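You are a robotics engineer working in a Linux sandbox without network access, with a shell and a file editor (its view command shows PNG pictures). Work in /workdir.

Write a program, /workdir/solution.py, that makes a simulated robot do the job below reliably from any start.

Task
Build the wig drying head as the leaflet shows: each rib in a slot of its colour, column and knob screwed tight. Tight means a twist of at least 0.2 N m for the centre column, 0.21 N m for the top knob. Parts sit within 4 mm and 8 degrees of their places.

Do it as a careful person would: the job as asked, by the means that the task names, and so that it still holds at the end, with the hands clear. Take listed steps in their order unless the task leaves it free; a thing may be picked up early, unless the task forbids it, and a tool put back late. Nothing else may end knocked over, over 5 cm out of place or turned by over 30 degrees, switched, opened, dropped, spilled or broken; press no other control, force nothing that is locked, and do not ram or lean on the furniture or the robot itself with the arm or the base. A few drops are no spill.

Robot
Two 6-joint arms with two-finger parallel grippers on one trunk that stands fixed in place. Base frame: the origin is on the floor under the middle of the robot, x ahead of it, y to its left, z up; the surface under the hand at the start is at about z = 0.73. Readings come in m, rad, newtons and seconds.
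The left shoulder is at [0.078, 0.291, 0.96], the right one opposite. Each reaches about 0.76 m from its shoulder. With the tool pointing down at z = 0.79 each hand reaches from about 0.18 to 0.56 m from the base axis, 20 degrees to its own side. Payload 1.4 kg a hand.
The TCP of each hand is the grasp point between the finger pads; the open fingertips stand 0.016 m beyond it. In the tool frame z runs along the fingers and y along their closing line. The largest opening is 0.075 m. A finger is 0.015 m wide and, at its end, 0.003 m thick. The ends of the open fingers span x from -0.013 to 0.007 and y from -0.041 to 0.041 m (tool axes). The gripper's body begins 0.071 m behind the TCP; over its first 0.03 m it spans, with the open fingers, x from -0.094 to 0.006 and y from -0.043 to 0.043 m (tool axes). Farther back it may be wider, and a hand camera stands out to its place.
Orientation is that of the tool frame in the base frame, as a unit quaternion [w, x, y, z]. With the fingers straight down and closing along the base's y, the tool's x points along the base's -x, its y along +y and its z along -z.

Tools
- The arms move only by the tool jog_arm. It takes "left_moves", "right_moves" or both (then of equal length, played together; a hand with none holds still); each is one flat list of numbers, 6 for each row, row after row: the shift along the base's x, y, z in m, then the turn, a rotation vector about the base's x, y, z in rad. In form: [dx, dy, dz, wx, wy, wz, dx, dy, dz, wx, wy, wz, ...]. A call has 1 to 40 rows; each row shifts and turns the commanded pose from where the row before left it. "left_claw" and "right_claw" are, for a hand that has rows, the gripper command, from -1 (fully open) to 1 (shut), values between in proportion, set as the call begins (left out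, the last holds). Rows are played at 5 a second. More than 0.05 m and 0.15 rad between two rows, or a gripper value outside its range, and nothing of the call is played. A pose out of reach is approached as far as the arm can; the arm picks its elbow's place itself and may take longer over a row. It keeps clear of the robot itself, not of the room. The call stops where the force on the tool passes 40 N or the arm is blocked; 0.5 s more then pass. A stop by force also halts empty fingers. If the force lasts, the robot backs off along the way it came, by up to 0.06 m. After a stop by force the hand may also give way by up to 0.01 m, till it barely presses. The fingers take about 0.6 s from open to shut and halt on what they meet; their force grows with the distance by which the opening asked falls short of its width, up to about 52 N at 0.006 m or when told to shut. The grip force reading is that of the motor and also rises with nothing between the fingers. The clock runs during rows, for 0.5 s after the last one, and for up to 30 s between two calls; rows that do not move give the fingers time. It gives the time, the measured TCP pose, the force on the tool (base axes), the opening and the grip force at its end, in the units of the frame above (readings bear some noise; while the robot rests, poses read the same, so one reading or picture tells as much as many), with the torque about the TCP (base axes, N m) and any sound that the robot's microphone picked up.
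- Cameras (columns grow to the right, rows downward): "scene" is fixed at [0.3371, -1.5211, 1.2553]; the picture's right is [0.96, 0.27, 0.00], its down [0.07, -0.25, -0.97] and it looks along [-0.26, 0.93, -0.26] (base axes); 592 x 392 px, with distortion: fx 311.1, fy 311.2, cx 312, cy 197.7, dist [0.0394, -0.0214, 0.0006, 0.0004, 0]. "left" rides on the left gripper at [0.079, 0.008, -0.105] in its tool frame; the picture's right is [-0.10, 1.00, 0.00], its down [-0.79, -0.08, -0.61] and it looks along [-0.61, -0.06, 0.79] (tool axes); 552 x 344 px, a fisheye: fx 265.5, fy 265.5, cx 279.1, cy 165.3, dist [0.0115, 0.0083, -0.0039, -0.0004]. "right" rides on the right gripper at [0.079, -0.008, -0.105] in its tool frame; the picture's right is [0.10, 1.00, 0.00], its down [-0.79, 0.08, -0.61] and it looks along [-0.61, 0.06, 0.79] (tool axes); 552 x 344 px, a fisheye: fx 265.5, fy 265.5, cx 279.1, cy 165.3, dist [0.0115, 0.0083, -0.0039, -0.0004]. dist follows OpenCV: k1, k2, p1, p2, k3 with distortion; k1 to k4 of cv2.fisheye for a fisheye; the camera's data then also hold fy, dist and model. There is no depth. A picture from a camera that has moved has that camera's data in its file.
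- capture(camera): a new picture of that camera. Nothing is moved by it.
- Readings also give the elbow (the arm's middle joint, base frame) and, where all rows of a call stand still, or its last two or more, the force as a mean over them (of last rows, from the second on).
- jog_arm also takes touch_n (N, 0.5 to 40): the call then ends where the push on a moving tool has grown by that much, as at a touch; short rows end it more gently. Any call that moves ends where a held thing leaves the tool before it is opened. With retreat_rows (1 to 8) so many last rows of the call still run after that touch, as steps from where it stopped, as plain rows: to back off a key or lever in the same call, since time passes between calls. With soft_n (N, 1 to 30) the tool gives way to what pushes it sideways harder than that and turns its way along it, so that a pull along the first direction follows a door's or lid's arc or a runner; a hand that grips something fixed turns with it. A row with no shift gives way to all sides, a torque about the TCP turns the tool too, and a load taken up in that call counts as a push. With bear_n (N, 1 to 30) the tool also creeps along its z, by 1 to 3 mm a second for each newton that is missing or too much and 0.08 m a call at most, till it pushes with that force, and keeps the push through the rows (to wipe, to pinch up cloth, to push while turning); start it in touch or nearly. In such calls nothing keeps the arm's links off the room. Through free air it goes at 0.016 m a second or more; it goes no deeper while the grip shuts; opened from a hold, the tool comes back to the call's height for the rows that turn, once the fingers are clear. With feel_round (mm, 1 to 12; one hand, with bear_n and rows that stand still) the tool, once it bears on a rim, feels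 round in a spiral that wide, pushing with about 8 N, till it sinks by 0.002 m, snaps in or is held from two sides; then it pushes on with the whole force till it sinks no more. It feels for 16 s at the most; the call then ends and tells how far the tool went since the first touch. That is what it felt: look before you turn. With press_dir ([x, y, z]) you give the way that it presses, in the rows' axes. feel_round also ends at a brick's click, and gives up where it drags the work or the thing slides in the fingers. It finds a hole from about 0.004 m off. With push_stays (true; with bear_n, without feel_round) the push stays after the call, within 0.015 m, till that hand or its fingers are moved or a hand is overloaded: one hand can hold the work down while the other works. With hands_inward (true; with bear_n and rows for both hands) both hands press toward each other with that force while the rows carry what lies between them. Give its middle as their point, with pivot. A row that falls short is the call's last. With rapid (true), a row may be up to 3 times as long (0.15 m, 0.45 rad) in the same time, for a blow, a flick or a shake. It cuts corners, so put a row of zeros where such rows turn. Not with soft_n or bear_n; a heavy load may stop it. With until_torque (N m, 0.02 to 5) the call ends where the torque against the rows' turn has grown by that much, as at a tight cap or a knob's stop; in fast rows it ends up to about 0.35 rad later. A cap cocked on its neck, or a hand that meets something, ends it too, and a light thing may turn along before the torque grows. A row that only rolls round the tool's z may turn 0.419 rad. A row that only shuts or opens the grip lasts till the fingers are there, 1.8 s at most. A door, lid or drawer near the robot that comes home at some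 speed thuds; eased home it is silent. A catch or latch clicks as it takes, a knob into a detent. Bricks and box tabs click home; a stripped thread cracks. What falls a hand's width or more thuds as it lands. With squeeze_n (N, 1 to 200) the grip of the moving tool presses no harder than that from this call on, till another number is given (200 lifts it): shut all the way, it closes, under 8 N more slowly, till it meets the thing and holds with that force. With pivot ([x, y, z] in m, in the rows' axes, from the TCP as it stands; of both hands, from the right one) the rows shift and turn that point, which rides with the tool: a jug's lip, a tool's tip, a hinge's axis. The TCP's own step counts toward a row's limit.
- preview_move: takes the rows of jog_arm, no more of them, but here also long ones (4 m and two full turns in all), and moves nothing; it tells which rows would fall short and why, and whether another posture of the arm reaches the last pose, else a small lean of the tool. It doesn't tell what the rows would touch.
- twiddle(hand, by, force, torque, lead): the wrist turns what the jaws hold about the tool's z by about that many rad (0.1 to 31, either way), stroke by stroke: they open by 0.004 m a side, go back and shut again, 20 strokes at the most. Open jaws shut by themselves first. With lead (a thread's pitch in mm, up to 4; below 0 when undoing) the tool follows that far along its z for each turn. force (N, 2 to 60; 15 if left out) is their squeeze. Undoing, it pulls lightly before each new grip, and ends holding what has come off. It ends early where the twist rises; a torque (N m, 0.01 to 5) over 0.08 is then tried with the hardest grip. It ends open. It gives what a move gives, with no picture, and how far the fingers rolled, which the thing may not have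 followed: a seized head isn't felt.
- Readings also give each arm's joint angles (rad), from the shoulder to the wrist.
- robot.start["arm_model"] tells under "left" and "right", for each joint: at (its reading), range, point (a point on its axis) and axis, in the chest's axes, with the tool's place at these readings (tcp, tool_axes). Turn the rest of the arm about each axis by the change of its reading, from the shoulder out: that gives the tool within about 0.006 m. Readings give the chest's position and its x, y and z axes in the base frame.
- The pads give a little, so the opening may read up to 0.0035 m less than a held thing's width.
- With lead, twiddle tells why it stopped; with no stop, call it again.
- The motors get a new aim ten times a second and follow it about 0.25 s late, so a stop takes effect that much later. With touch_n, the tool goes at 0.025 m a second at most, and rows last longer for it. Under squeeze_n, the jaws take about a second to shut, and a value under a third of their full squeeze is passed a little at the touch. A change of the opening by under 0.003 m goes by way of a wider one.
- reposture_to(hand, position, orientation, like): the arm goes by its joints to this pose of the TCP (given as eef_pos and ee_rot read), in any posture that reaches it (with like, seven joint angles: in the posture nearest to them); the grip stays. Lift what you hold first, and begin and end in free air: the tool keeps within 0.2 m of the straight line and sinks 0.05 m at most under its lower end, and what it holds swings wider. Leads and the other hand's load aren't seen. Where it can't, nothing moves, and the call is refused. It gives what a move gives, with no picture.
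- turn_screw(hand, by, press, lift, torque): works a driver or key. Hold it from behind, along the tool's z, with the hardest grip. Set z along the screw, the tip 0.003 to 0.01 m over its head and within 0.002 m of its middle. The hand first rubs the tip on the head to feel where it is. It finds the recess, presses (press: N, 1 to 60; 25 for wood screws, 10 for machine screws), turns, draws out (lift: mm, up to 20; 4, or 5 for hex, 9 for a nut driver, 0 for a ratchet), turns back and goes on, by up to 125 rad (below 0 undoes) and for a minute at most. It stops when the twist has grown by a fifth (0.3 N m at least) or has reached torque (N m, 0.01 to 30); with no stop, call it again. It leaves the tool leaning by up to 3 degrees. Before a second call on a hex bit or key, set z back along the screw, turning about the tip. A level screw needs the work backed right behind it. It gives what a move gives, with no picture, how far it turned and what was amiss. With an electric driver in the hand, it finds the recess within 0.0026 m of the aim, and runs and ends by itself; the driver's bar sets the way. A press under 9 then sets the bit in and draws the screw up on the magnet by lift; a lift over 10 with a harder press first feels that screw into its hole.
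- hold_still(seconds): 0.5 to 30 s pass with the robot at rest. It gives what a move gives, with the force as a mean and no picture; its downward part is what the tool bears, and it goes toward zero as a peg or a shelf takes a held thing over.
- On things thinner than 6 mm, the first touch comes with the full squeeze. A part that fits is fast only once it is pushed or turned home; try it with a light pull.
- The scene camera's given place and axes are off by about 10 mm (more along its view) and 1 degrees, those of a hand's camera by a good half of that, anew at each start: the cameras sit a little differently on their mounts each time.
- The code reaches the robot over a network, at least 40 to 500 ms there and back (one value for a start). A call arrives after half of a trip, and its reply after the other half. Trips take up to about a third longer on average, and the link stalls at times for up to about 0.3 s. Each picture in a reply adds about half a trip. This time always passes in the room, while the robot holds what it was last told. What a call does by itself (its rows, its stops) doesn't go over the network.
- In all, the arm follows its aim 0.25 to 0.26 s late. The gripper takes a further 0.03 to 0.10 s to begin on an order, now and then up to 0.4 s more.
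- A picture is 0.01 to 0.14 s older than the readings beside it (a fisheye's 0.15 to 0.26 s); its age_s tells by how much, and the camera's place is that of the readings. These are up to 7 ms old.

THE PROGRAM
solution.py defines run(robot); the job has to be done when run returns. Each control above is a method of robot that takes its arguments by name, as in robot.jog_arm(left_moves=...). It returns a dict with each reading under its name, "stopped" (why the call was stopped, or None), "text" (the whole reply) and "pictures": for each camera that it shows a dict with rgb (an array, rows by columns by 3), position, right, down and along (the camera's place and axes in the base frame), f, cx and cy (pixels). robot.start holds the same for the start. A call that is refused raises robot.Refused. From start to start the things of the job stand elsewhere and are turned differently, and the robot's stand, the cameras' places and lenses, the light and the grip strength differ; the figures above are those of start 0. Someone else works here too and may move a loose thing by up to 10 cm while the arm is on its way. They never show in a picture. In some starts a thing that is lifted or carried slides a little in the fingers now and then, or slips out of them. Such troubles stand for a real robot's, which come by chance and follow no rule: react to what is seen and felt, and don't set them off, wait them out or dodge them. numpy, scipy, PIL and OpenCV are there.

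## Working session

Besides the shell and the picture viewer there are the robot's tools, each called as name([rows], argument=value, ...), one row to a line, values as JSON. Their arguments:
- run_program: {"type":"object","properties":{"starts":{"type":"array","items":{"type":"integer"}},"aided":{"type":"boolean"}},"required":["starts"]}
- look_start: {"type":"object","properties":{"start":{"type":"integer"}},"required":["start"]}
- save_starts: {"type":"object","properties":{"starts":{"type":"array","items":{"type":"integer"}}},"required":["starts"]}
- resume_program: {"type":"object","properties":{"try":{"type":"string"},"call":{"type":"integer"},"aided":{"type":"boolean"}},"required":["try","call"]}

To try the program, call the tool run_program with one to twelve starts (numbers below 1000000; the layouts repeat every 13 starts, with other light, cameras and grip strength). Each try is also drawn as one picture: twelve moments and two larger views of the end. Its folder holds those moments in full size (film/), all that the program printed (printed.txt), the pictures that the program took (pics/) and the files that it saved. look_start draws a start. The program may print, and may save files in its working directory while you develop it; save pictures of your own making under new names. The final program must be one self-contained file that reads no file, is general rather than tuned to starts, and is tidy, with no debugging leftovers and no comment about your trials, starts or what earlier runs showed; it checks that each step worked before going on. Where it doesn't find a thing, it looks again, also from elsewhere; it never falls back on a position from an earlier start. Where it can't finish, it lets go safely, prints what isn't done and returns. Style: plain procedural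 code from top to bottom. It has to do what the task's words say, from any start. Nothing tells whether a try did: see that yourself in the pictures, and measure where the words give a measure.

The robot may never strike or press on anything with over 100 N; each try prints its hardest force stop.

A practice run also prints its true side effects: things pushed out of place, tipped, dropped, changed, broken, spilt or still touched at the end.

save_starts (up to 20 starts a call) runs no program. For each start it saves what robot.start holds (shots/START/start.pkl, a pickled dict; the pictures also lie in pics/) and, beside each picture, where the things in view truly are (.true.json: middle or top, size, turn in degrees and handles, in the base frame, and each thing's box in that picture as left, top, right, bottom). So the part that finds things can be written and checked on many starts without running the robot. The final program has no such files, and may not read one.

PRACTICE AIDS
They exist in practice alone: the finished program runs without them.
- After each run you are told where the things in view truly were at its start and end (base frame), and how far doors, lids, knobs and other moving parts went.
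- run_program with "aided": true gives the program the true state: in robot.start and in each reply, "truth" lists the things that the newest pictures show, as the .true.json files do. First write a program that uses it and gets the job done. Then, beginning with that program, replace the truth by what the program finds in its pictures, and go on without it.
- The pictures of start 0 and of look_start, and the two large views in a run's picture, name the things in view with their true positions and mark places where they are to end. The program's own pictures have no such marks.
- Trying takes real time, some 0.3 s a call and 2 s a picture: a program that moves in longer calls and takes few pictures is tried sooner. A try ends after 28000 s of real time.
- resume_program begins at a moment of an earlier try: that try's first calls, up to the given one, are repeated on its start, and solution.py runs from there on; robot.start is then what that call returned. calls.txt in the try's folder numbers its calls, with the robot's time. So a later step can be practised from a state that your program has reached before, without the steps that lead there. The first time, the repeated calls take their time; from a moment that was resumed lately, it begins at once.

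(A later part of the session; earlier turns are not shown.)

```bash
cd /workdir; sed -n 340,382p src/a_base.py; echo ------; sed -n 1,28p src/b_vision.py; echo -----; cat src/c_find.py
```

```text
    return twist


def rides_on(node, carrier):
    return node is carrier or (node["parent"] is not None and rides_on(node["parent"], carrier))


def told_pose(reply, hand):
    w, x, y, z = reply[hand + "_ee_rot"]
    return frame(reply[hand + "_eef_pos"], Rotation.from_quat([x, y, z, w]).as_matrix())


def wake(robot):
    start = robot.start
    S.clear()
    S.update(robot=robot, reply=start, shapes=make_shapes(), P=np.zeros((0, 0)), nodes=[], things=[],
             arm={}, tool={}, camera={}, lens={}, table_colour={}, missing=[], held=dict.fromkeys(HANDS),
             dice=np.random.default_rng(0))
    S["table"] = new_node(None, level(z=TABLE), [0, 0, 1], 0)
    chest = frame(start["chest position"], nearest_rotation(np.array(start["chest axes"]).T))
    for hand in HANDS:
        model = start["arm_model"][hand]
        axes, points, limits = (np.array(model[key])[JOINTS] for key in ("axis", "point", "range"))
        screws = np.zeros((6, 4, 4))
        screws[:, :3, :3] = cross(np.eye(3), unit(axes)[:, None])
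        screws[:, :3, 3] = cross(points, unit(axes))
        q = np.array(start[hand + "_joint angles"])[JOINTS]
        arm = S["arm"][hand] = new_node(
            None, None, hand=hand, chest=chest, axes=unit(axes), points=points, screws=screws,
            squares=screws @ screws, zero=np.array(model["at"])[JOINTS], low=limits[:, 0], high=limits[:, 1],
            flange=frame(model["tcp"], nearest_rotation(np.array(model["tool_axes"]).T)),
            base=put(chest, points[0]), bias=np.zeros(6), q=q, aim=q, goal=q, lead=np.zeros(6), trim=np.zeros(6),
            opening=round(start[hand + "_opening"], 4))
        J = jacobian(*chain(hand, q[None]))[0, :3]
        S["P"][arm["at"], arm["at"]] = inv(np.eye(6) / .035 ** 2 + J.T @ J / .008 ** 2)
        tool = S["tool"][hand] = new_node(arm, np.eye(4), 3, [1, 1, 1.5], name="fingers")
        picture = start["pictures"][hand]
        eye = frame(picture["position"], nearest_rotation(np.array([picture[k] for k in ("right", "down", "along")]).T))
        S["camera"][hand] = new_node(tool, inv(told_pose(start, hand)) @ eye, 5, .5)
        S["lens"][hand] = dict(hand=hand, f=np.array([picture["f"], picture["fy"]]), k=picture["dist"],
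                               centre=np.array([picture["cx"], picture["cy"]]),
                               size=np.array(picture["rgb"].shape[1::-1]))

------

# ---------------------------------------------------------------- pictures

# log(red / green) and log(blue / green) against the table's colour, and their spread
CHROMA = {"teal": (-.85, .2, .4), "purple": (.22, .68, .24), "pink": (.62, .53, .24), "yellow": (.1, -.7, .3),
          "wood": (.18, -.19, .12), "white": (-.05, .15, .13), "black": (-.07, .19, .2)}


def blind_view(hand):
    """A hand camera's view as the filter expects it, without a picture."""
    return dict(S["lens"][hand], eye=pose(S["camera"][hand]))


def view_of(hand, picture):
    soft = cv2.GaussianBlur((picture["rgb"].astype(np.float32) / 255) ** 2.2, (0, 0), .6)
    view = dict(blind_view(hand), light=soft)
    if hand not in S["table_colour"]:
        spots = np.array([(x, y, TABLE) for x in np.arange(.3, .62, .01) for y in np.arange(-.15, .3, .01)])
        spots = spots[shows(view, spots, obstacles_to_sight())]
        S["table_colour"][hand] = np.median(sample(soft, project(view, spots)), 0) ** (1 / 2.2) + .01
    view["tint"] = np.log((soft ** (1 / 2.2) + .01) / S["table_colour"][hand])
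    return view


def bend(view, angle):
    return np.polyval(list(view["k"][::-1]) + [1], angle * angle)


-----


# ---------------------------------------------------------------- finding the parts

LOOSE = ("foot", "dish", "hub", "holder", "holder", "column", "crown", "sleeve", "knob")
ANYWHERE = ((.45, .05), .5)  # the middle and radius of the area within the hands' reach


def named(name):
    return [thing for thing in S["things"] if thing["name"] == name]


def new_thing(name, parent, place, shift=0, turn=0):
    return new_node(parent, place, shift, turn, name=name, shape=S["shapes"][name], support=None, proof=[],
                    play=(1, 3), area=ANYWHERE)


def without(things, thing):
    return [t for t in things if t is not thing]


def spot(view, name, centre, radius):
    """Places on the table where the view shows something of a part's colour and size, best first."""
    piece = S["shapes"][name][0]
    like = cv2.GaussianBlur(likeness(view, piece["colour"]), (0, 0), 1)
    corners = piece["corners"][ConvexHull(piece["corners"]).vertices]
    steps = np.arange(-radius, radius, max(.003, corners[:, 0].max() / 7))
    places = np.stack(np.meshgrid(steps, steps, 0), -1).reshape(-1, 3)
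    places = places[norm(places, axis=1) < radius] + [centre[0], centre[1], TABLE]
    uv = project(view, places + UP * corners[:, 2].mean())
    near = norm(places - view["eye"][:3, 3], axis=1) < .6
    places = places[near & in_picture(view, uv) & (sample(cv2.dilate(like, np.ones((9, 9))), uv) > .6)]
    pixels = np.stack(np.meshgrid(*[np.arange(0, n, 4.) for n in view["size"]]), -1)
    free = shows(view, view["eye"][:3, 3] + .19 * rays(view, pixels.reshape(-1, 2)), obstacles_to_sight([]))
    free = cv2.erode(free.reshape(pixels.shape[:2]).astype(np.float32), np.ones((2, 2)))
    if name == "holder":
        free *= 1 - cv2.dilate(np.max([likeness(view, colour) for colour in BULGE], 0), np.ones((5, 5)))[::4, ::4]
    ways = np.array([(np.cos(a), np.sin(a)) for a in np.arange(16) * np.pi / 8])

    def mean(image, at):
        weight = sample(free, at / 4)
        return (sample(image, at) * weight).sum(1) / (weight.sum(1) + 1)

    found = []
    for yaw in (range(0, 180, 12) if piece["half"] else [0]) if len(places) else ():
        uv = project(view, places[:, None] + put(level(yaw=yaw), corners))
        rim = np.take_along_axis(uv, np.argmax(uv @ ways.T, 1)[..., None], 1)
        rim = np.concatenate([rim, (rim + np.roll(rim, 1, 1)) / 2], 1)
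        middle = uv.mean(1, keepdims=True)
        inner = np.concatenate([middle + (rim - middle) * share for share in (.45, .85)], 1)
        outer = rim + (rim - middle) * .1 + unit(rim - middle) * 4
        score = mean(like, inner) - 1.6 * mean(like, outer) - .6 * (1 - mean(likeness(view, "table"), outer))
        found += zip(score * np.minimum(1, sample(free, outer / 4).mean(1) / .6), places, [yaw] * len(places))
    best = []
    for score, place, yaw in sorted(found, key=lambda f: -f[0]):
        if score < .1 or len(best) == 3:
            break
        if all(norm(place - T[:3, 3]) > .05 for T in best):
            best.append(level(*place, yaw))
    return best


def overlaps(thing):
    middle = put(pose(thing), thing["shape"][0]["corners"].mean(0))
    return any(distance(t["shape"][0], put(inv(pose(t)), middle * [1, 1, 0] + UP * (TABLE + .002))) < .012
               for t in S["things"] if t["parent"] is S["table"] and t is not thing)


def turn_hub(view, hub):
    """Turns the hub's model so that its marks lie on their colours."""
    spots = np.array([(r, y, 12) for r in (43, 50, 57) for y in (-6, 6)]) * MM

    def score(yaw):
        return sum(sample(likeness(view, colour), project(view, put(pose(hub) @ level(yaw=yaw + 45 * k), spots))).sum()
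                   for k, colour in enumerate(SLOT_COLOURS))

    hub["place"] = hub["place"] @ level(yaw=max(range(0, 180, 2), key=score))


def claim(view, thing):
    """Puts a missing thing's model at the spotted place that the view bears out best, if any."""
    last_yaw, trials = yaw_of(pose(thing)), []
    S["things"].append(thing)
    for T in spot(view, thing["name"], *thing["area"]):
        T = T @ level(yaw=180 * round((last_yaw - yaw_of(T)) / 180) if thing["name"] == "holder" else last_yaw)
        attach(thing, S["table"], inv(pose(S["table"])) @ T, [60, 60, 0], [0, 0, 10])
        if thing["name"] == "hub":
            turn_hub(view, thing)
        if not overlaps(thing) and in_sight(view, thing) > .6:
            result = fit(view, [thing], widest=15)
            trials += [(edge["support"] - leak(view, edge), thing["place"], result) for edge in result["edges"]]
    worth, thing["place"], result = max(trials, key=lambda trial: trial[0], default=(0, thing["place"], None))
    if worth > .45:
        accept(result)
        thing["proof"] = [view["eye"][:3, 3]]
        S["missing"] = without(S["missing"], thing)
    else:
        S["things"].pop()


def read_holder(view, holder):
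    """Adds the ribs that stand in a holder, if the view tells their colours and the way they face."""
    readings = []
    for yaw in (0, 180):
        solids, ribs = obstacles_to_sight(), []
        slots = [level(0, y * MM, 6 * MM, yaw) for y in (-67.5, -22.5, 22.5, 67.5)]
        for slot in sorted(slots, key=lambda T: norm((pose(holder) @ T - view["eye"])[:3, 3])):
            probe, scores = dict(parent=holder, place=slot, at=holder["at"]), []
            for colour in BULGE:
                edge = outline(view, probe, S["shapes"][colour], solids + [(pose(probe), S["shapes"][colour][0])])
                scores.append((match_roughly(view, edge, 1.5)["score"] * min(1, edge["weight"].sum() / 40), colour))
            (second, _), (best, colour) = sorted(scores)[1:]
            ribs.append((best - max(second, 0), colour, slot))
            solids.append((pose(probe), S["shapes"][colour][0]))
        readings.append((sum(rib[0] for rib in ribs), ribs))
    (worse, _), (better, ribs) = sorted(readings, key=lambda r: r[0])
    if better > worse + .3 and min(rib[0] for rib in ribs) > .15:
        S["things"] += [new_thing(colour, holder, slot, .4, 1) for _, colour, slot in ribs]
        holder["read"] = True


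def discover(view):
    """Adds the missing things that the view shows."""
    known, before = len(S["things"]), S["P"].copy()
    for thing in S["missing"]:
        claim(view, thing)
    for _ in range(2 * (len(S["things"]) > known)):  # once more all together, counting the view only once
        S["P"] = before.copy()
        for thing in S["things"][known:]:
            doubt(thing, [60, 60, 0], [0, 0, 10])
        accept(fit(view, S["things"], widest=6))
    for holder in named("holder"):
        if not holder.get("read") and (holder["support"] or 0) > .45:
            read_holder(view, holder)


def lose(thing):
    """Takes a thing off the table's model, to be looked for: near its place, if that was known for sure."""
    sure = len(thing["proof"]) > 1
    thing["area"] = (pose(thing)[:2, 3], .14) if sure else ANYWHERE
    S["things"] = [t for t in S["things"] if t is not thing and (sure or not rides_on(t, thing))]
    S["missing"].append(thing)
    thing["read"] = sure and thing.get("read")


def look(hand):
    """Takes a picture, corrects the filter by it and keeps count of the things on the table."""
    view = view_of(hand, S["robot"].capture(camera=hand)["pictures"][hand])
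    if S["tool"][hand].get("support") is None:
        find_fingers(view)
    standing = [t for t in S["things"] if t["parent"] is S["table"]]
    for thing in standing:
        doubt(thing, [.15, .15, 0], [0, 0, .1], add=True)
    view["edges"] = believe(view)
    eye = view["eye"][:3, 3]
    for thing in standing:
        family = [e for e in view["edges"] if rides_on(e["node"], thing)]
        if not family or norm(pose(thing)[:3, 3] - eye) > .55:
            continue
        new = len(thing["proof"]) < 2
        worth = np.average([e["support"] for e in family], weights=[e["weight"].sum() for e in family])
        worth -= new * leak(view, family[0])
        clear = in_sight(view, thing) > .6
        if worth > .5 and new and clear and norm(eye - thing["proof"][0]) > .06:
            thing["proof"].append(eye)
        elif worth < (.45 if new else .25) and clear:
            lose(thing)
    discover(view)
    return view


def read_post(views):
    """Finds how the foot's flat post is turned, from views that the filter has already taken in."""
    foot, post = named("foot")[0], S["shapes"]["post"]

    def score(yaw):
        probe, total = dict(parent=foot, place=level(yaw=yaw), at=foot["at"]), 0
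        for view in views:
            edge = outline(view, probe, post, view["solids"])
            match(view, edge, 2.5)
            miss = ((project(view, put(pose(probe), edge["P"])) - edge["hit"]) * edge["normal"]).sum(1)
            worth = edge["weight"] * edge["good"]
            total += max(np.sum(worth * np.exp(-((miss - shift * edge["normal"] @ edge["normal"][0]) / .5) ** 2))
                         for shift in np.arange(-1, 1.1, .25)) / edge["weight"].sum() ** .5 if len(miss) else 0
        return total

    foot["place"] = foot["place"] @ level(yaw=max(range(0, 180, 3), key=score))
    doubt(foot, [1, 1, 0], [0, 0, 2.5])
    foot["shape"] = [foot["shape"][0], post[0], foot["shape"][2]]
```

```bash
cd /workdir; cat src/d_motion.py src/e_search.py
```

```text
# ---------------------------------------------------------------- keeping clear

class Trouble(Exception):
    """A step did not work out."""


def skin(corners, spacing):
    """Points all over the surface of a convex hull."""
    points = []
    for a, b, c in corners[ConvexHull(corners).simplices]:
        n = int(max(norm(a - b), norm(b - c), norm(a - c)) / spacing) + 1
        points += [(i * a + j * b + (n - i - j) * c) / n for i in range(n + 1) for j in range(n + 1 - i)]
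    points = np.vstack([corners, points])
    return points[np.unique(np.round(points / spacing), axis=0, return_index=True)[1]]


@lru_cache(None)
def gripper_skin(opening_mm, fine):
    spacings = np.array([20] + [4, 10, 16] * 2) * MM * (1 if fine else 2)
    return np.vstack([skin(piece["corners"], spacing)
                      for piece, spacing in zip(gripper_shape(opening_mm * MM)[1], spacings)])


def load_of(hand):
    """The outline points of what a hand holds, in its tool axes."""
    held = S["held"][hand]
    back = inv(pose(S["tool"][hand]))
    return np.vstack([np.zeros((0, 3))] + [put(back @ pose(t), piece["edges"][::3, :3]) for t in S["things"]
                                           if held is not None and rides_on(t, held) for piece in t["shape"]])


def body(hand, Q, opening, load, fine=False):
    """Spheres (centres for each row of Q, radii) that cover an arm: upper arm, forearm, hand and load."""
    T, joints, _ = chain(hand, np.atleast_2d(Q) + S["arm"][hand]["bias"])
    T = T @ S["tool"][hand]["place"]
    links = [joints[:, 0] - UP * .03, joints[:, 0] + UP * .02]
    links += [joints[:, k] + (joints[:, k + 1] - joints[:, k]) * share
              for k, n in ((1, 7), (2, 7), (3, 2), (4, 1)) for share in np.arange(n) / n]
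    camera = [(0, 0, -.16), (.04, 0, -.14), (.081, .008 if hand == "left" else -.008, -.11)]
    points = np.vstack([camera, gripper_skin(round(opening / MM), fine), load])
    radii = np.r_[[.045] * 2, [.04] * 7, [.048] * 7, [.038] * 3, .03, .03, .024, np.zeros(len(points) - 3)]
    return np.concatenate([np.stack(links, 1), put(T, points)], 1), radii


def gaps_to_things(centres, radii, things):
    gaps = np.full(centres.shape[:2], .06)
    flat = centres.reshape(-1, 3)
    low = np.flatnonzero(flat[:, 2] < TABLE + .31)
    for thing in things:
        T = pose(thing)
        k = low[np.abs(flat[low, 0] - T[0, 3]) < .18]
        k = k[np.abs(flat[k, 1] - T[1, 3]) < .18]
        P = put(inv(T), flat[k])
        for piece in (p for p in thing["shape"] if "grid" in p):
            margin = .035 + radii[k % len(radii), None]
            near = ((P > piece["corners"].min(0) - margin) & (P < piece["corners"].max(0) + margin)).all(1)
            gaps.flat[k[near]] = np.minimum(gaps.flat[k[near]], distance(piece, P[near]) - radii[k[near] % len(radii)])
    return gaps.min(1)


def gaps_to_robot(hand, centres, radii, rival=None):
    """Gaps to the trunk, the arm's own upper part and the other arm at the readings in rival."""
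    ahead, own = centres[:, 19:], radii[19:]
    plate = norm(np.maximum(np.abs(ahead - [0, 0, .83]) - [.165, .43, .027], 0), axis=-1) - own
    gaps = [plate.min(1), (np.hypot(centres[..., 0], centres[..., 1]) - radii - .05).min(1)]
    gaps += [(norm(ahead[:, :60] - centres[:, k:k + 1], axis=-1) - own[:60] - radii[k]).min(1) for k in (0, 1, 3, 5)]
    if rival is not None:
        other = OTHER[hand]
        points, sizes = body(other, rival, S["arm"][other]["opening"], load_of(other))
        radii = radii.copy()
        radii[16:19] = sizes[16:19] = .052  # the robot keeps well away from its wrists
        tree = cKDTree(points[:, 22:].reshape(-1, 3))
        gaps.append((tree.query(centres, distance_upper_bound=.14)[0] - radii - .02).min(1))
        gaps += [(norm(centres - centre, axis=-1) - size - radii - .02).min(1)
                 for centre, size in zip(points[:, 9:22].reshape(-1, 3), np.tile(sizes[9:22], len(points)))]
    return np.min(gaps, 0)


def outward(poses):
    """How far out over the table hands at these poses reach; up to 1, they stay out of its unseen back part."""
    P = put(poses, [(0, 0, 0), (-.094, 0, -.072), (-.04, 0, -.2), (.1, 0, -.11)])
    return np.hypot(P[..., 0] + .1 - .5 * (P[..., 2] - .82).clip(0, .2), P[..., 1] * .7).max(1) / .66


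def clearance(hand, Q, opening=None, load=None, skip=(), rival=None, fine=False):
    """For each row of Q, the gaps to the table, to the things that are not skipped and to the robot."""
    opening = S["arm"][hand]["opening"] if opening is None else opening
    centres, radii = body(hand, Q, opening, load_of(hand) if load is None else load, fine)
    things = [t for t in S["things"] if not any(rides_on(t, s) for s in [*skip, *S["tool"].values()])]
    return np.c_[(centres[:, 2:, 2] - radii[2:]).min(1) - TABLE, gaps_to_things(centres, radii, things),
                 gaps_to_robot(hand, centres, radii, rival)]


# ---------------------------------------------------------------- moving

def note(reply):
    """Takes in a reply's readings. The tool's pose reads finer than the joints do, so both are used."""
    S["reply"] = reply
    for hand, arm in S["arm"].items():
        q = np.array(reply[hand + "_joint angles"])[JOINTS]
        T, points, axes = chain(hand, q[None])
        weight = np.array([8, 8, 8, .7, .7, .7])
        J = jacobian(T, points, axes)[0] * weight[:, None]
        q += np.linalg.solve(J.T @ J + np.eye(6), J.T @ (gap(T[0], told_pose(reply, hand)) * weight))
        change = np.abs(q - arm["q"]).max()
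        if change > .002:
            doubt(S["tool"][hand], min(.4 + 4 * change, 1.5), min(.06 + .6 * change, .25), add=True)
            if S["held"][hand] is not None:
                doubt(S["held"][hand], .15, .15, add=True)
        arm.update(q=q, opening=round(reply[hand + "_opening"], 4))


def rows_between(hand, aims, speed):
    """Rows for jog_arm that follow straight lines in joint space."""
    fine = np.vstack([np.linspace(a, b, 25) for a, b in zip(aims, aims[1:])])
    T = chain(hand, fine)[0]
    steps = gap(T[:-1], T[1:])
    length = np.maximum(norm(steps[:, :3], axis=1) / .048, norm(steps[:, 3:], axis=1) / .145)
    time = np.r_[0, np.cumsum(length / speed + 1e-9)]
    ticks = np.linspace(0, time[-1], int(time[-1]) + 2)
    T = chain(hand, np.array([np.interp(ticks, time, q) for q in fine.T]).T)[0]
    return gap(T[:-1], T[1:])


def let_rest(hand):
    """Notes that the robot has set the hand's command to where the hand is."""
    arm = S["arm"][hand]
    arm.update(aim=arm["q"], goal=arm["q"], lead=np.zeros(6))


def play(hand, rows, opening=None, **options):
    if opening is not None:
        options[hand + "_claw"] = float(np.clip(1 - 2 * opening / OPEN, -1, 1))
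    for first in range(0, len(rows), 40):
        reply = S["robot"].jog_arm(**{hand + "_moves": rows[first:first + 40].ravel().tolist()}, **options)
        note(reply)
        if reply["stopped"] or hand + " hand out of reach" in reply["text"]:
            let_rest(hand)
            raise Trouble(f"the {hand} hand was stopped: {reply['stopped'] or 'out of reach'}")


def drive(hand, Q, speed=1, opening=None, lift=0, halts=False, wait=0, **options):
    """Leads the joints through the readings Q, aiming ahead by their slack and against a weight of lift newtons.

    With halts, the hand stands still for a moment at each; it stands still for wait rows at first."""
    arm = S["arm"][hand]
    rows, aims, last, lead = [np.zeros((wait, 6))], [arm["aim"]], arm["q"], arm["lead"]
    for k, q in enumerate(Q):
        lead, before = np.where(np.abs(q - last) > .001, np.sign(q - last) * SLACK, lead), lead
        ahead = lead + arm["trim"] + lift * jacobian(*chain(hand, q[None]))[0, 2] / SPRING
        aims += [aims[-1] + lead - before + (q - last) * .1, q + ahead]
        last = q
        if halts or k == len(Q) - 1:
            rows += [rows_between(hand, aims, speed), np.zeros((int(halts), 6))]
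            aims = aims[-1:]
    arm.update(aim=aims[-1], goal=last, lead=lead)
    play(hand, np.vstack(rows), opening, **options)


def reachable(hand, poses):
    Q, room = joints_for(hand, poses)
    if room.min() < 0:
        raise Trouble(f"out of the {hand} arm's reach")
    return Q


def glide(hand, poses, speed=.4, **options):
    """Leads the tool along straight lines through true poses."""
    way, last = [], pose(S["tool"][hand])
    for T in poses:
        step = gap(last, T)
        n = int(max(norm(step[:3]) / .025, norm(step[3:]) / .15)) + 1
        way += [frame(last[:3, 3] + step[:3] * s, rot(step[3:] * s) @ last[:3, :3]) for s in np.arange(1, n + 1) / n]
        last = T
    drive(hand, reachable(hand, way), speed, **options)


def settle(hand, goal, onward=-UP):
    """Brings the tool to a true pose, with every joint already moving the way that it will go on."""
    q, on = reachable(hand, [goal, shifted(goal, onward * .005)])
    arm = S["arm"][hand]
    back = np.where(on < q, -1, 1) * .007 + (on - q) * .7
    drive(hand, [q - back, q], .25, halts=True)
    arm["trim"] = np.clip(arm["trim"] + .7 * (q - arm["q"]), -.03, .03)


def nudge(hand, goal):
    """Makes up for what the last move left to do; a joint that went too far is helped by its slack."""
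    arm = S["arm"][hand]
    left = arm["goal"] - arm["q"]
    arm["trim"] = np.clip(arm["trim"] + np.where(left * arm["lead"] > 0, .8, .1) * left, -.03, .03)
    drive(hand, reachable(hand, goal))


def set_fingers(hand, opening):
    play(hand, np.zeros((1, 6)), opening)


def find_way(hand, goal, opening):
    """Readings to pass through on a clear way to the goal, found by growing a tree from either end."""
    arm, dice = S["arm"][hand], S["dice"]
    load, rival = load_of(hand), S["arm"][OTHER[hand]]["q"]
    lever = np.array([.45, .45, .35, .2, .15, .1])  # about how far a joint moves the hand
    ends = np.array([arm["q"], goal])

    def gaps(Q):
        return clearance(hand, Q, max(opening, arm["opening"]), load, rival=rival) + [0, 0, .012]

    def advance(a, b):
        """The readings on the line from a to b, as far as it is clear."""
        line = np.linspace(a, b, int(norm((b - a) * lever) / .015) + 2)
        for first in range(0, len(line), 8):
            Q = line[first:first + 8]
            apart = np.maximum(norm((Q[:, None] - ends) * lever, axis=-1)[..., None] - near, 0)
            clear = (gaps(Q) >= np.minimum(margin, (at_ends - .003 + .25 * apart).min(1))).all(1)
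            clear &= outward(tool_poses(hand, Q)) < bound
            if not clear.all():
                return line[:max(first + np.argmin(clear) - 1, 1)]
        return line

    def grow(tree, target):
        way = min(tree, key=lambda w: norm((w[-1] - target) * lever))
        tree.append(way + [advance(way[-1], target)[-1]])
        return tree[-1]

    def straighten(way):
        for k in range(len(way) - 1, 0, -1):
            if k == 1 or np.array_equal(advance(way[0], way[k])[-1], way[k]):
                return [way[k]] + straighten(way[k:])
        return []

    at_ends, bound = gaps(ends), max(outward(tool_poses(hand, ends)).max() + .03, 1)
    raised, room = joints_for(hand, [shifted(T, UP * up) for up in (.06, .12, .18) for T in tool_poses(hand, ends)])
    trees = [[[q]] for q in ends]
    for turn in range(-1, 400):
        margin, near = (.022, .04) if turn < 60 else (.014, .1)
        side = turn % 2
        target = ends[side] + (ends[1 - side] - ends[side]) * dice.uniform(0, .6) + dice.normal(0, .07, 6) / lever
        if turn < 6:
            target = raised[turn] if turn >= 0 and room[turn] > .04 else ends[side]
        way = grow(trees[side], np.clip(target, np.minimum(arm["low"] + .04, ends.min(0)),
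                                        np.maximum(arm["high"] - .04, ends.max(0))))
        back = grow(trees[1 - side], way[-1])
        if np.array_equal(back[-1], way[-1]):
            way = way + back[-2::-1]
            return straighten(way[::-1] if side else way)
    raise Trouble(f"no clear way for the {hand} hand")


def untangle():
    """Parts the two hands by a small step, in the first direction that the robot allows."""
    steps = unit(S["dice"].normal(size=(60, 3))) * .03
    moves = []
    for hand in HANDS:
        arm, rival = S["arm"][hand], S["arm"][OTHER[hand]]["q"]
        now = clearance(hand, arm["q"], rival=rival)[0]
        if now[2] > min(.03, clearance(hand, arm["q"])[0, 2] - MM):
            return
        Q, room = joints_for(hand, [shifted(pose(S["tool"][hand]), step) for step in steps])
        for q, gaps in zip(Q[room > .02], clearance(hand, Q, rival=rival)[room > .02]):
            if (gaps > np.minimum(now, [.01, .01, 1])).all():
                moves.append((gaps[2] - now[2] - .02 * (S["held"][hand] is not None), hand, q))
    for _, hand, q in sorted(moves, key=lambda move: -move[0])[:30:2]:
        with suppress(Trouble):
            return drive(hand, [q], .4)


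def travel(hand, goal, opening=None, shoo=True):
    """Moves to the readings by a clear way; with shoo, the other hand is sent to its rest if it bars the way."""
    arm = S["arm"][hand]
    arm["trim"] = arm["trim"] * .6
    for attempt in range(3):
        try:
            way = find_way(hand, goal, arm["opening"] if opening is None else opening)
            return drive(hand, way, opening=opening, halts=True)
        except Trouble:
            if attempt == 1 + shoo:
                raise
        untangle()
        if shoo and attempt == 0:
            rest(OTHER[hand])


def rest(hand):
    side = 1 if hand == "left" else -1
    travel(hand, reachable(hand, pointing([.3, .32 * side, 1.04], 0, 10))[0], shoo=False)


def travel_to_any(hand, goals, opening=None, shoo=True):
    """Moves to the first of the goals to which there is a way."""
    for goal in goals[:4]:
        try:
            return travel(hand, goal, opening, shoo)
        except Trouble as trouble:
            print(trouble)
    raise Trouble(f"no place for the {hand} hand to go to")


def make_room(hand, Q):
    """Sends the other hand to its rest if it is near any of these readings of the hand."""
    if clearance(hand, Q, rival=S["arm"][OTHER[hand]]["q"])[:, 2].min() < min(.035, clearance(hand, Q)[:, 2].min()):
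        rest(OTHER[hand])


def viewpoints(hand, focus, nearest, farthest, rival=(), lowest=TABLE):
    """Clear readings from which the hand's camera looks at the focus past the fingers."""
    arm, dice = S["arm"][hand], S["dice"]
    bearing = np.degrees(np.arctan2(*(focus - arm["base"])[1::-1]))
    others = np.vstack([S["arm"][OTHER[hand]]["q"], *rival])
    found = np.zeros((0, 6))
    for attempt in range(12):
        poses = np.array([pointing([0, 0, 0], bearing + heading, pitch) @ level(yaw=roll)
                          for heading, pitch, roll in dice.uniform([-120, -20, -25], [120, 80, 25], (400, 3))])
        sight = unit(dice.uniform([-.42, -.15, 1], [-.1, .15, 1], (400, 3))) * dice.uniform(nearest, farthest + .012 * attempt, (400, 1))
        poses[:, :3, 3] = focus - np.einsum("nij,nj->ni", poses[:, :3, :3], sight + S["camera"][hand]["place"][:3, 3])
        poses = poses[(poses[:, 2, 3] > lowest) & (outward(poses) < 1)]
        Q, room = joints_for(hand, poses)
        Q = Q[room > .08]
        if len(Q):
            found = np.vstack([found, Q[(clearance(hand, Q, OPEN, rival=others) > [.03, .025, .025]).all(1)]])
        if len(found) > 40 - 3 * attempt:
            break
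    return found[np.argsort(np.abs(found - arm["q"]).max(1))][:40]


# ---------------------------------------------------------------- looking around

@contextmanager
def imagining(readings):
    """Lets the models of the arms stand at other readings for a while."""
    real, P = {hand: S["arm"][hand]["q"] for hand in readings}, S["P"].copy()
    for hand, q in readings.items():
        S["arm"][hand]["q"] = q
    yield
    for hand, q in real.items():
        S["arm"][hand]["q"] = q
    S["P"] = P


def look_at(hand, points, nearest=.27, farthest=.38, lowest=.93, avoid=()):
    """Looks from a place that shows as many of the points as can be, away from the places in avoid."""
    def worth(q):
        with imagining({hand: q}):
            view = blind_view(hand)
            share = shows(view, points, obstacles_to_sight()).mean()
        fresh = min([norm(view["eye"][:3, 3] - eye) for eye in avoid] + [.15]) / .15
        return share + fresh - .1 * np.abs(q - S["arm"][hand]["q"]).max()

    Q = viewpoints(hand, points.mean(0), nearest, farthest, lowest=lowest)
    travel_to_any(hand, sorted(Q, key=worth, reverse=True), OPEN if S["held"][hand] is None else None)
    return look(hand)


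def find_all(tries=12):
    """Looks, from ever new places, until every loose thing has been seen from two of them."""
    tried = []
    for attempt in range(tries):
        unsure = [t for t in S["things"] if t["parent"] is S["table"]
                  and (len(t["proof"]) < 2 or (t["name"] == "holder" and not t.get("read")))]
        if unsure and (attempt % 3 < 2 or not S["missing"]):
            thing = unsure[attempt // 3 % len(unsure)]
            points = put(pose(thing), thing["shape"][0]["edges"][::6, :3] * 1.1) + UP * .002
        elif S["missing"]:
            thing = S["missing"][attempt % len(S["missing"])]
            centre, radius = thing["area"] = ANYWHERE if attempt > 4 else thing["area"]
            centre = np.clip(centre + S["dice"].uniform(-1, 1, 2) * max(radius - .15, 0), [.2, -.4], [.75, .5])
            points = np.c_[centre + S["dice"].uniform(-.11, .11, (80, 2)), np.full(80, TABLE + .02)]
        else:
            return
        side = points[:, 1].mean() + S["dice"].uniform(-.1, .1)
        try:
            view = look_at("left" if side > 0 else "right", points, .27, .42, avoid=tried + thing["proof"][:1])
            tried.append(view["eye"][:3, 3])
        except Trouble as trouble:
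            print(trouble)


def survey():
    """Scans the table from above with both hands, then makes sure of what has been seen."""
    S["missing"] = [new_thing(name, S["table"], np.eye(4)) for name in LOOSE]
    for hand in HANDS:
        side = 1 if hand == "left" else -1
        if pose(S["tool"][hand])[1, 3] * side < .1:
            rest(hand)
    for hand, *place in (("left", (.26, .19, 1.02), -15, 0), ("left", (.27, .44, 1.02), -55, -5),
                         ("right", (.37, -.15, 1.02), 20, 10), ("right", (.46, -.3, 1), 5, 15)):
        travel(hand, reachable(hand, pointing(*place))[0], OPEN)
        look(hand)
    find_all(20)


def the(name):
    if not named(name):
        raise Trouble(f"the {name} is not to be found")
    return named(name)[0]


def inspect_post():
    foot, views = the("foot"), []
    points = put(pose(foot), [(x, y, z) for x in (-.012, .012) for y in (-.012, .012) for z in (.04, .07, .1)])
    for hand in HANDS:
        views.append(look_at(hand, points, .19, .25, TABLE + .1))
        views[-1]["solids"] = obstacles_to_sight(without(S["things"], foot))
    read_post(views)
```

```bash
cd /workdir; cat src/f_handle.py src/g_run.py
```

```text
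# ---------------------------------------------------------------- choosing how to hold a part

PINCH = level(z=-.009)  # from the point that the fingertips close on to the tool
ROUND = {"dish": (8, 33), "sleeve": (22, 32), "hub": (16, 35.6), "column": (78, 24.7), "crown": (1.5, 67.6),
         "knob": (3.5, 30)}  # the height down to which the fingertips reach on a part and its width there, in mm
SPINS = range(0, 360, 15)
# For each part: what it goes onto, the height of its seat there, the heights above the seat at which it first
# touches, at which it is free and at which it comes to rest by itself, and the height of its own mouth, in mm.
Mount = namedtuple("Mount", "base seat touch free rest mouth")
MOUNTS = {"dish": Mount("foot", 15.9, 82.4, 96, 0, 0), "sleeve": Mount("foot", 33.9, 64.4, 78, 0, 0),
          "hub": Mount("foot", 74, 24.3, 38, 0, 0), "column": Mount("foot", 99.9, 12.1, 12.1, 5.2, 0),
          "crown": Mount("column", 97, 18, 25, 0, 7), "knob": Mount("column", 109.8, 12.2, 12.2, 5.2, 0),
          **dict.fromkeys(BULGE, Mount("hub", 0, 12, 12, 0, 0))}


def round_grip(floor, spin, pitch):
    height = floor - put(pointing([0, 0, 0], 0, pitch), [(-4.5, 0, 7.5), (9.5, 0, 7.5)])[:, 2].min()
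    return pointing([0, 0, height * MM], spin, pitch)


def grips(name):
    """Ways to hold a part: tool poses in its own axes, the width between the fingers, and a cost for each."""
    if name in ROUND:
        (floor, width), ways = ROUND[name], []
        for pitch in (-45, -37, -30, -20, -10, 0, 10, 20, 30, 35, 40, 44, 48, 60, 75, 90):
            ways += [(round_grip(floor, spin, pitch), abs(pitch) / 150) for spin in SPINS]
    else:
        width, ways = 5, []
        profile = RIB_PROFILE[:, :2] + np.outer(RIB_PROFILE[:, 2], [BULGE[name], 0])
        for outer, inner in RIB_SPANS:
            x, z = (profile[outer] + profile[inner]) / 2 * MM
            ways += [(pointing([x, 0, z], heading, pitch) @ level(z=.004), z * 4 + abs(pitch) / 300)
                     for heading in (0, 180) for pitch in range(-20, 101, 10)]
    return np.array([way[0] for way in ways]) @ PINCH, width * MM, np.array([way[1] for way in ways])


def opening_for(width):
    return min(OPEN, width + .016)


def drawn_back(T, length=.045):
    return T @ level(z=-length)


def standing_cost(hand, poses, opening, aim):
    """A cost for each stack of poses that the hand is to pass through, the first being at the thing aimed for."""
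    Q, room = joints_for(hand, poses)
    Q, room = Q.reshape(len(poses), -1, 6), room.reshape(len(poses), -1).min(1)
    cost = np.where(room > .04, .06 / np.maximum(room, .04), np.inf)
    for k in range(Q.shape[1]):
        good = np.flatnonzero(cost < np.inf)
        if len(good):
            gaps = clearance(hand, Q[good, k], opening, np.zeros((0, 3)), skip=aim, fine=k == 0)
            cost[good] += np.where((gaps > [.0005, .0012, 0]).all(1), (.003 / (gaps[:, 1:] + .002)).sum(1), np.inf)
    return cost


def pick_cost(hand, thing, G, width):
    T = pose(thing) @ G
    return standing_cost(hand, np.stack([T, drawn_back(T), shifted(T, UP * .022)], 1), opening_for(width), [])


def place_cost(hand, thing, seats, G, width):
    """The cost of mounting a part, for each grip and each of its seats."""
    how = MOUNTS[thing["name"]]
    T = (pose(the(how.base)) @ np.array(seats)[None] @ G[:, None]).reshape(-1, 4, 4)
    poses = np.stack([T, drawn_back(T, .035), shifted(T, UP * (how.free + 15) * MM)], 1)
    return standing_cost(hand, poses, min(OPEN, width + .008), [thing]).reshape(len(G), -1)


def apart(held, G, width):
    """How near the two grippers come if one holds a part by the grip held and the other takes it by each of G."""
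    points = gripper_skin(round(opening_for(width) / MM), False)
    points = np.vstack([points, [(.1, 0, -.11), (.08, 0, -.085), (0, 0, -.2)]])
    tree = cKDTree(np.vstack([put(held, points), put(drawn_back(held), points)]))
    return np.minimum(*(tree.query(put(T, points), distance_upper_bound=.05)[0].min(1) for T in (G, drawn_back(G))))


def meeting(giver, thing, held, grip, width):
    """A pose of the giving hand at which a part can change hands with room in all joints; None if there is none."""
    taker, dice = OTHER[giver], S["dice"]
    side = 1 if giver == "left" else -1
    low, high = np.array([.33, -.15, .98, -130, 0, -110]), np.array([.52, .15, 1.14, 30, 120, 110])

    def rated(spots):
        T = np.array([pointing(s[:3], s[3] * side, s[4]) @ level(yaw=s[5]) for s in spots])
        U = T @ inv(held) @ grip
        room = np.minimum(joints_for(giver, T)[1], joints_for(taker, U)[1]).clip(max=.5)
        return room - np.maximum(outward(T), outward(U)).clip(min=1) + 1, T, U

    spots = dice.uniform(low, high, (700, 6))
    for spread in (.12, .06):
        best = spots[np.argsort(-rated(spots)[0])[:12]]
        spots = np.clip(np.vstack([best, np.repeat(best, 15, 0) + dice.normal(0, spread, (180, 6)) * (high - low)]), low, high)
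    room, T, U = rated(spots)
    for k in np.argsort(-room)[:20]:
        (QT, giving), (QU, taking) = (joints_for(hand, [V, drawn_back(V)]) for hand, V in ((giver, T[k]), (taker, U[k])))
        if min(*giving, *taking) > .12:
            gaps = [clearance(giver, QT, load=put(inv(held), thing["shape"][0]["corners"])), clearance(taker, QU, opening_for(width))]
            if (np.vstack(gaps) > [.04, .03, .015]).all():
                with imagining({giver: QT[0]}):
                    if clearance(taker, QU, opening_for(width), rival=QT[0])[:, 2].min() > .002:
                        return T[k]
    return None


def choose(thing, seats):
    """Plans the hands and grips that take a part to a seat: a list of one (hand, grip) or, with a hand-over, two."""
    G, width, liking = grips(thing["name"])
    picks = {hand: pick_cost(hand, thing, G, width) + liking / 2 + thing.get(hand, 0) for hand in HANDS}
    places = {hand: place_cost(hand, thing, seats, G, width).min(1) + liking for hand in HANDS}
    if thing["name"] in ROUND and thing["name"] != "hub":  # a round part may end turned any way
        places = {hand: np.repeat(cost.reshape(-1, len(SPINS)).min(1), len(SPINS)) for hand, cost in places.items()}
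    hand = min(HANDS, key=lambda h: (picks[h] + places[h]).min())
    if (picks[hand] + places[hand]).min() < np.inf:
        return [(hand, G[np.argmin(picks[hand] + places[hand])])]
    pairs = []
    for giver in HANDS:
        takes = np.flatnonzero(places[OTHER[giver]] < np.inf)
        for first in np.argsort(picks[giver])[:10] if len(takes) else ():
            if picks[giver][first] < np.inf:
                room = apart(G[first], G[takes], width)
                pairs += [(picks[giver][first] + places[OTHER[giver]][second] + .03 / min(gap, .05), giver, first, second)
                          for second, gap in zip(takes, room) if gap > .02]
    for _, giver, first, second in sorted(pairs)[:30]:
        if meeting(giver, thing, G[first], G[second], width) is not None:
            return [(giver, G[first]), (OTHER[giver], G[second])]
    raise Trouble(f"no way to take the {thing['name']} to its place")


# ---------------------------------------------------------------- taking and letting go

def in_view(thing):
    return any(thing is t for t in S["things"]) and (thing["support"] or 0) > .4


def close_in(hand, thing, grip, width, eyes):
    """Brings the open fingers round a part by sight and shuts them."""
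    tool = S["tool"][hand]
    planned = pose(thing) @ grip
    standoff = reachable(hand, drawn_back(planned))[0]
    travel(hand, standoff, opening_for(width), shoo=not rides_on(thing, S["tool"][OTHER[hand]]))
    for length in (.02, 0):
        seen = False
        for eye in eyes:
            look(eye)
            seen |= in_view(thing)
        if not seen or norm(gap(planned, pose(thing) @ grip)[:3]) > .015:
            glide(hand, [drawn_back(pose(tool), .01)])
            raise Trouble(f"the {thing['name']} is not where it was")
        goal = drawn_back(pose(thing) @ grip, length)
        glide(hand, [goal], .35)
    for _ in range(2):
        if norm(gap(pose(tool), goal)[:3]) > .0018:
            nudge(hand, goal)
    set_fingers(hand, 0)
    if abs(S["arm"][hand]["opening"] + .001 - width) > .0035:
        set_fingers(hand, opening_for(width))
        glide(hand, [drawn_back(pose(tool))])
        raise Trouble(f"the fingers did not close on the {thing['name']}")
    place = inv(pose(tool)) @ pose(thing)
    place[1, 3] = inv(grip)[1, 3]
    attach(thing, tool, place, 1.2, 1.2, play=(5, 7))
    S["held"][hand] = thing


def relax(hand):
    """Takes the push off the hand, so that it stays where it is when it lets go."""
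    arm = S["arm"][hand]
    rows = rows_between(hand, [arm["aim"], arm["q"] + arm["trim"]], 1)
    arm.update(aim=arm["q"] + arm["trim"], goal=arm["q"], lead=np.zeros(6))
    play(hand, rows)


def let_go(hand, extra=.012):
    S["held"][hand] = None
    set_fingers(hand, min(OPEN, S["arm"][hand]["opening"] + extra))
    glide(hand, [drawn_back(pose(S["tool"][hand]), .035)])


def check_hold(hand, width):
    if abs(S["arm"][hand]["opening"] + .001 - width) > .0035:
        raise Trouble(f"the {S['held'][hand]['name']} has slipped from the fingers")


def pick(hand, thing, grip):
    width = grips(thing["name"])[1]
    make_room(hand, reachable(hand, [pose(thing) @ grip, drawn_back(pose(thing) @ grip)]))
    close_in(hand, thing, grip, width, [hand])
    relax(hand)
    glide(hand, [shifted(pose(S["tool"][hand]), UP * .024)], .25)
    check_hold(hand, width)


def hand_over(giver, thing, grip):
    taker, width = OTHER[giver], grips(thing["name"])[1]
    place = meeting(giver, thing, inv(thing["place"]), grip, width)
    if place is None:
        raise Trouble("no place to change hands")
    readings = reachable(giver, place)
    make_room(giver, readings)
    travel(giver, readings[0])
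    close_in(taker, thing, grip, width, [taker])
    relax(taker)
    let_go(giver, .016)
    check_hold(taker, width)


# ---------------------------------------------------------------- mounting

def watch(observer, thing, base, readings):
    """Brings the free hand's camera to where it best tells how the held part stands to its base."""
    worker = OTHER[observer]
    nodes = [t for t in S["things"] if rides_on(t, the("foot"))] + [thing]

    def unsure(q):
        with imagining({worker: readings[0], observer: q}):
            S["P"] = expected.copy()
            P = foresee(observer, nodes)
            mouth = pose(thing)[:3, 3]
            twist = twist_of(thing) - twist_of(base)
            A = np.vstack([twist[:3] + cross(twist[3:].T, mouth).T, twist[3:] * .02])
            spread = np.diag(A @ P @ A.T) @ [1, 1, .3, 1, 1, thing["name"] not in ROUND or thing["name"] == "hub"]
        return np.sqrt(spread) + .03 * MM * np.abs(q - S["arm"][observer]["q"]).max()

    with imagining({worker: readings[0]}):
        for node in (thing, *S["tool"].values()):
            doubt(node, 2, .8, add=True)
        expected, focus = foresee(worker, nodes), pose(thing)[:3, 3] + UP * .015
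    travel_to_any(observer, sorted(viewpoints(observer, focus, .19, .3, readings), key=unsure), OPEN, shoo=False)


def over_seat(thing, base, seat, height, lean=0, tilt=0, offset=0):
    """The tool pose that holds a part so many mm above its seat, tilted and set off toward the yaw lean."""
    mouth = UP * MOUNTS[thing["name"]].mouth * MM
    toward = level(yaw=lean)[:3, 0]
    T = turned(np.eye(4), cross(UP, toward) * np.radians(tilt), mouth)
    return pose(base) @ seat @ shifted(T, (UP * height + toward * offset) * MM) @ inv(thing["place"])


def standing(thing, base, seat):
    """Where a part's mouth is, in mm from its seat, and by how many degrees the part leans there."""
    T = inv(pose(base) @ seat) @ pose(thing)
    mouth = UP * MOUNTS[thing["name"]].mouth * MM
    return (put(T, mouth) - mouth) / MM, np.degrees(np.arccos(min(1, T[2, 2])))


def line_up(hand, thing, goal):
    """Brings the held part to a pose by sight of both cameras; goal() gives the tool pose for it."""
    def miss():
        step = gap(pose(thing), goal() @ thing["place"])
        return max(norm(step[:2]), abs(step[2]) / 4, norm(step[3:]) * .02)

    for attempt in range(4):
        for _ in range(3):
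            if miss() > .0008:
                settle(hand, goal())
        before = pose(thing)
        look(OTHER[hand])
        seen = in_view(thing)
        look(hand)
        if not seen and not in_view(thing):
            raise Trouble(f"the {thing['name']} is not seen in the fingers")
        if miss() < .001 + .0003 * attempt:
            return
        if norm(gap(before, pose(thing))[:3]) < .0006:
            settle(hand, goal())
            if miss() < .001:
                return


def leanings(hand, thing, base, seat):
    """The ways in which the hand can lean a part over its seat, as yaws there, the easiest first."""
    name = thing["name"]
    if name in ROUND and name != "hub":
        leans = np.arange(0, 360, 45) - yaw_of(seat)
    else:
        leans = np.array([40, 140, 220, 320])  # a corner goes first
    touch, opening = MOUNTS[name].touch, S["arm"][hand]["opening"]
    poses = [[over_seat(thing, base, seat, touch + h, lean, 8) for h in (-3, 7)] for lean in leans]
    cost = standing_cost(hand, np.array(poses), opening, [thing])
    if cost.min() == np.inf:
        raise Trouble(f"no room to start the {name}")
    return leans[np.argsort(cost)][:np.sum(cost < np.inf)]


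def thread_in(hand, thing, base, seat):
    """Starts a part into its seat: tilted, one side dips in and is drawn against its stop, then it is set upright."""
    name = thing["name"]
    touch = MOUNTS[name].touch
    leans = leanings(hand, thing, base, seat)
    offset = -2 if name in BULGE else 2
    for attempt in range(5):
        def at(height, tilt, offset):
            return over_seat(thing, base, seat, touch + height, leans[attempt // 2 % len(leans)], tilt, offset)

        line_up(hand, thing, lambda: at(6, 7.5, offset))
        glide(hand, [at(-3, 7.5, offset)], .15)
        glide(hand, [at(-4, 7.5, -3.5 * offset), at(-7, 0, -3.5 * offset), at(-9, 0, 0)], .15)
        if standing(thing, base, seat)[0][2] < touch - 3.5:
            return
        relax(hand)
        glide(hand, [shifted(pose(S["tool"][hand]), UP * .008)])
    raise Trouble(f"the {name} does not go in")


def mount(hand, thing, seats):
    name = thing["name"]
    how = MOUNTS[name]
    base = the(how.base)
    if name in ROUND and name != "hub":
        seats = [seats[0] @ level(yaw=spin) for spin in SPINS]
    cost = place_cost(hand, thing, seats, inv(thing["place"])[None], S["arm"][hand]["opening"] + .001)[0]
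    if cost.min() == np.inf:
        raise Trouble(f"the {name} cannot be mounted as it is held")
    seat = seats[np.argmin(cost)]
    readings = reachable(hand, [over_seat(thing, base, seat, h) for h in (how.touch + 6, how.free + 15, 0)]
                         + [drawn_back(over_seat(thing, base, seat, 0), .035)])
    make_room(hand, readings)
    travel(hand, readings[1])
    watch(OTHER[hand], thing, base, readings)
    look(OTHER[hand])
    look(hand)
    thread_in(hand, thing, base, seat)
    glide(hand, [over_seat(thing, base, seat, how.rest - 5)], .25)
    relax(hand)
    attach(thing, base, shifted(seat, UP * how.rest * MM), 1, 1.5, play=(2, 3))
    let_go(hand)
    look(OTHER[hand])
    off, lean = standing(thing, base, seat)
    if not in_view(thing) or norm(off - UP * how.rest) > 3.5 or lean > 5:
        raise Trouble(f"the {name} does not sit in its place")


def free_seats(name):
    if name not in BULGE:
        return [level(z=MOUNTS[name].seat * MM, yaw=yaw) for yaw in ((0, 180) if name == "hub" else (0,))]
    hub = the("hub")
    seats = [level(yaw=45 * k) @ level(SLOT_RADIUS) for k, colour in enumerate(SLOT_COLOURS) if colour == name]
    return [T for T in seats if not any(t["parent"] is hub and norm((t["place"] - T)[:2, 3]) < .015 for t in S["things"])]


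def install(thing):
    seats = free_seats(thing["name"])
    plan = choose(thing, seats)
    pick(plan[0][0], thing, plan[0][1])
    if len(plan) > 1:
        hand_over(plan[0][0], thing, plan[1][1])
    mount(plan[-1][0], thing, seats)


# ---------------------------------------------------------------- screwing

THREAD_PITCH = 1.25  # mm
STROKE_STEP = 8  # degrees
TIGHT = .3  # N m beyond the idle reading: half as much again as is asked for


def turning_poses(thing, spins, pitch):
    T = pose(thing)
    floor = {"column": 70, "knob": 4}[thing["name"]]
    return np.array([level(*T[:3, 3]) @ round_grip(floor, spin, pitch) @ PINCH for spin in spins])


def longest_stroke(thing, opening):
    """The hand, headings and pitch that turn a part clockwise the farthest in one go."""
    spins, strokes = np.arange(360, -360, -STROKE_STEP), []
    for hand in HANDS:
        for pitch in (0, 7, 14, 21, 30):
            T = turning_poses(thing, spins, pitch)
            Q = joints_for(hand, T)[0]
            good = np.flatnonzero(standing_cost(hand, np.stack([T, shifted(T, UP * .005)], 1), opening, []) < np.inf)
            breaks = (np.diff(good) > 1) | (np.abs(np.diff(Q[good], axis=0)).max(1, initial=0) > .3)
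            run = max(np.split(good, np.flatnonzero(breaks) + 1), key=len)[:28]
            strokes.append((len(run) - pitch / 3, hand, spins[run], pitch))
    _, hand, spins, pitch = max(strokes, key=lambda stroke: stroke[0])
    if len(spins) < 8:
        raise Trouble(f"no room to turn the {thing['name']}")
    return hand, spins, pitch


def screw_home(thing):
    """Turns a part down its stud, stroke by stroke. The squeeze limits the twist: beyond it the fingers slip."""
    name = thing["name"]
    width = ROUND[name][1] * MM
    opening = width + .022
    hand, spins, pitch = longest_stroke(thing, opening)
    arm, seat = S["arm"][hand], free_seats(name)[0]

    def readings(spins):
        return reachable(hand, turning_poses(thing, spins, pitch))

    def stroke(back, forth, squeeze):
        """Goes back with open fingers and turns the part forth; gives the twist that is felt at the end."""
        drive(hand, readings(back), 1, opening, wait=2)
        arm["trim"] = np.clip(arm["trim"] + .5 * (arm["goal"] - arm["q"]), -.03, .03)
        drive(hand, readings(forth), 1, 0, wait=6, squeeze_n=squeeze)
        if abs(arm["opening"] - width) > .004:
            raise Trouble(f"the fingers have missed the {name}")
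        return S["reply"][hand + "_torque"][2]

    make_room(hand, readings(spins))
    first = turning_poses(thing, spins[:1], pitch)[0]
    travel(hand, reachable(hand, drawn_back(first, .035))[0], opening)
    look(hand)
    glide(hand, [first])
    look(hand)
    try:
        idle = .06
        for k in range(int(2.2 * MOUNTS[name].rest / THREAD_PITCH * 360 / np.ptp(spins))):
            if stroke(spins[::-1] if k else spins[:1], spins, .27 / width * 2) > idle + .12:
                break
            down = min(THREAD_PITCH * np.ptp(spins) / 360, standing(thing, thing["parent"], seat)[0][2])
            thing["place"] = shifted(thing["place"], -UP * down * MM)
        middle = np.clip(np.argmin(np.abs(readings(spins)[:, 5])), 3, len(spins) - 4)
        short, back = spins[middle - 3:middle + 4], spins[:middle - 4 if middle > 3 else None:-1]
        for squeeze in np.array([.33, .39, .46, .54, .63]) / width * 2:
            twist = stroke(back, short, squeeze) - idle
            back = short[::-1]
            if twist > TIGHT:
                print(f"the {name} is tight: {twist:.2f} N m")
                return
        raise Trouble(f"the {name} does not get tight")
    finally:
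        play(hand, np.zeros((2, 6)), opening, squeeze_n=200)
        glide(hand, [drawn_back(pose(S["tool"][hand]), .035)])
        doubt(the("foot"), [1.5, 1.5, 0], [0, 0, 3], add=True)
        doubt(thing, [0, 0, 2], 0, add=True)
        look(hand)


# ---------------------------------------------------------------- bringing the foot within reach of both hands

WORKPLACE = np.array([.315, .035])
FOOT_WEIGHT = 13  # newtons


def bring_foot():
    """Carries the foot, just clear of the table, to where both hands reach over the finished head."""
    foot = the("foot")
    here = pose(foot)
    bearing = np.degrees(np.arctan2(*(WORKPLACE - S["arm"]["left"]["base"][:2])[::-1]))
    turn = (bearing - yaw_of(here)) % 45 - 22.5
    goal = level(*WORKPLACE, TABLE, yaw_of(here) + turn)
    G = np.array([pointing([0, 0, .075], heading, pitch) @ PINCH for heading in range(0, 360, 90) for pitch in range(0, 51, 5)])
    widths, pitches = np.repeat([.014, .009] * 2, 11), np.tile(range(0, 51, 5), 4)
    costs = {}
    for hand in HANDS:
        costs[hand] = standing_cost(hand, np.stack([here @ G, drawn_back(here @ G)], 1), .03, []) + pitches / 60
        costs[hand] += standing_cost(hand, np.stack([goal @ G, drawn_back(goal @ G)], 1), .03, [foot])
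    hand = min(HANDS, key=lambda h: costs[h].min())
    if costs[hand].min() == np.inf:
        raise Trouble("no way to carry the foot")
    grip, width = G[np.argmin(costs[hand])], widths[np.argmin(costs[hand])]
    tool = S["tool"][hand]
    make_room(hand, reachable(hand, [here @ grip, goal @ grip]))
    close_in(hand, foot, grip, width, [hand])
    relax(hand)
    held = pose(tool)
    there = goal @ inv(foot["place"])
    glide(hand, [shifted(held, UP * .012)], .2, lift=FOOT_WEIGHT)
    glide(hand, [shifted(there, UP * .012)], .3, lift=FOOT_WEIGHT)
    glide(hand, [there], .2)
    relax(hand)
    T = pose(foot)
    attach(foot, S["table"], inv(pose(S["table"])) @ level(T[0, 3], T[1, 3], TABLE, yaw_of(T)), [4, 4, 0], [0, 0, 2])
    let_go(hand, .016)
    look(hand)


# ---------------------------------------------------------------- the job

def next_rib():
    ribs = [t for t in S["things"] if t["name"] in BULGE and t["parent"] is not the("hub")]
    return max(ribs, key=lambda t: min(norm((pose(t)[:3, 3] - arm["base"])[:2]) for arm in S["arm"].values()))


STEPS = ["post", "dish", "foot", "sleeve", "hub", "column", "screw column"] + ["rib"] * 8 + ["crown", "knob", "screw knob"]


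def do(step):
    find_all()
    if step == "post":
        inspect_post()
    elif step == "foot":
        bring_foot()
    elif step.startswith("screw"):
        screw_home(the(step.split()[1]))
    else:
        install(next_rib() if step == "rib" else the(step))


def run(robot):
    wake(robot)
    survey()
    for step in STEPS:
        do(step)
```

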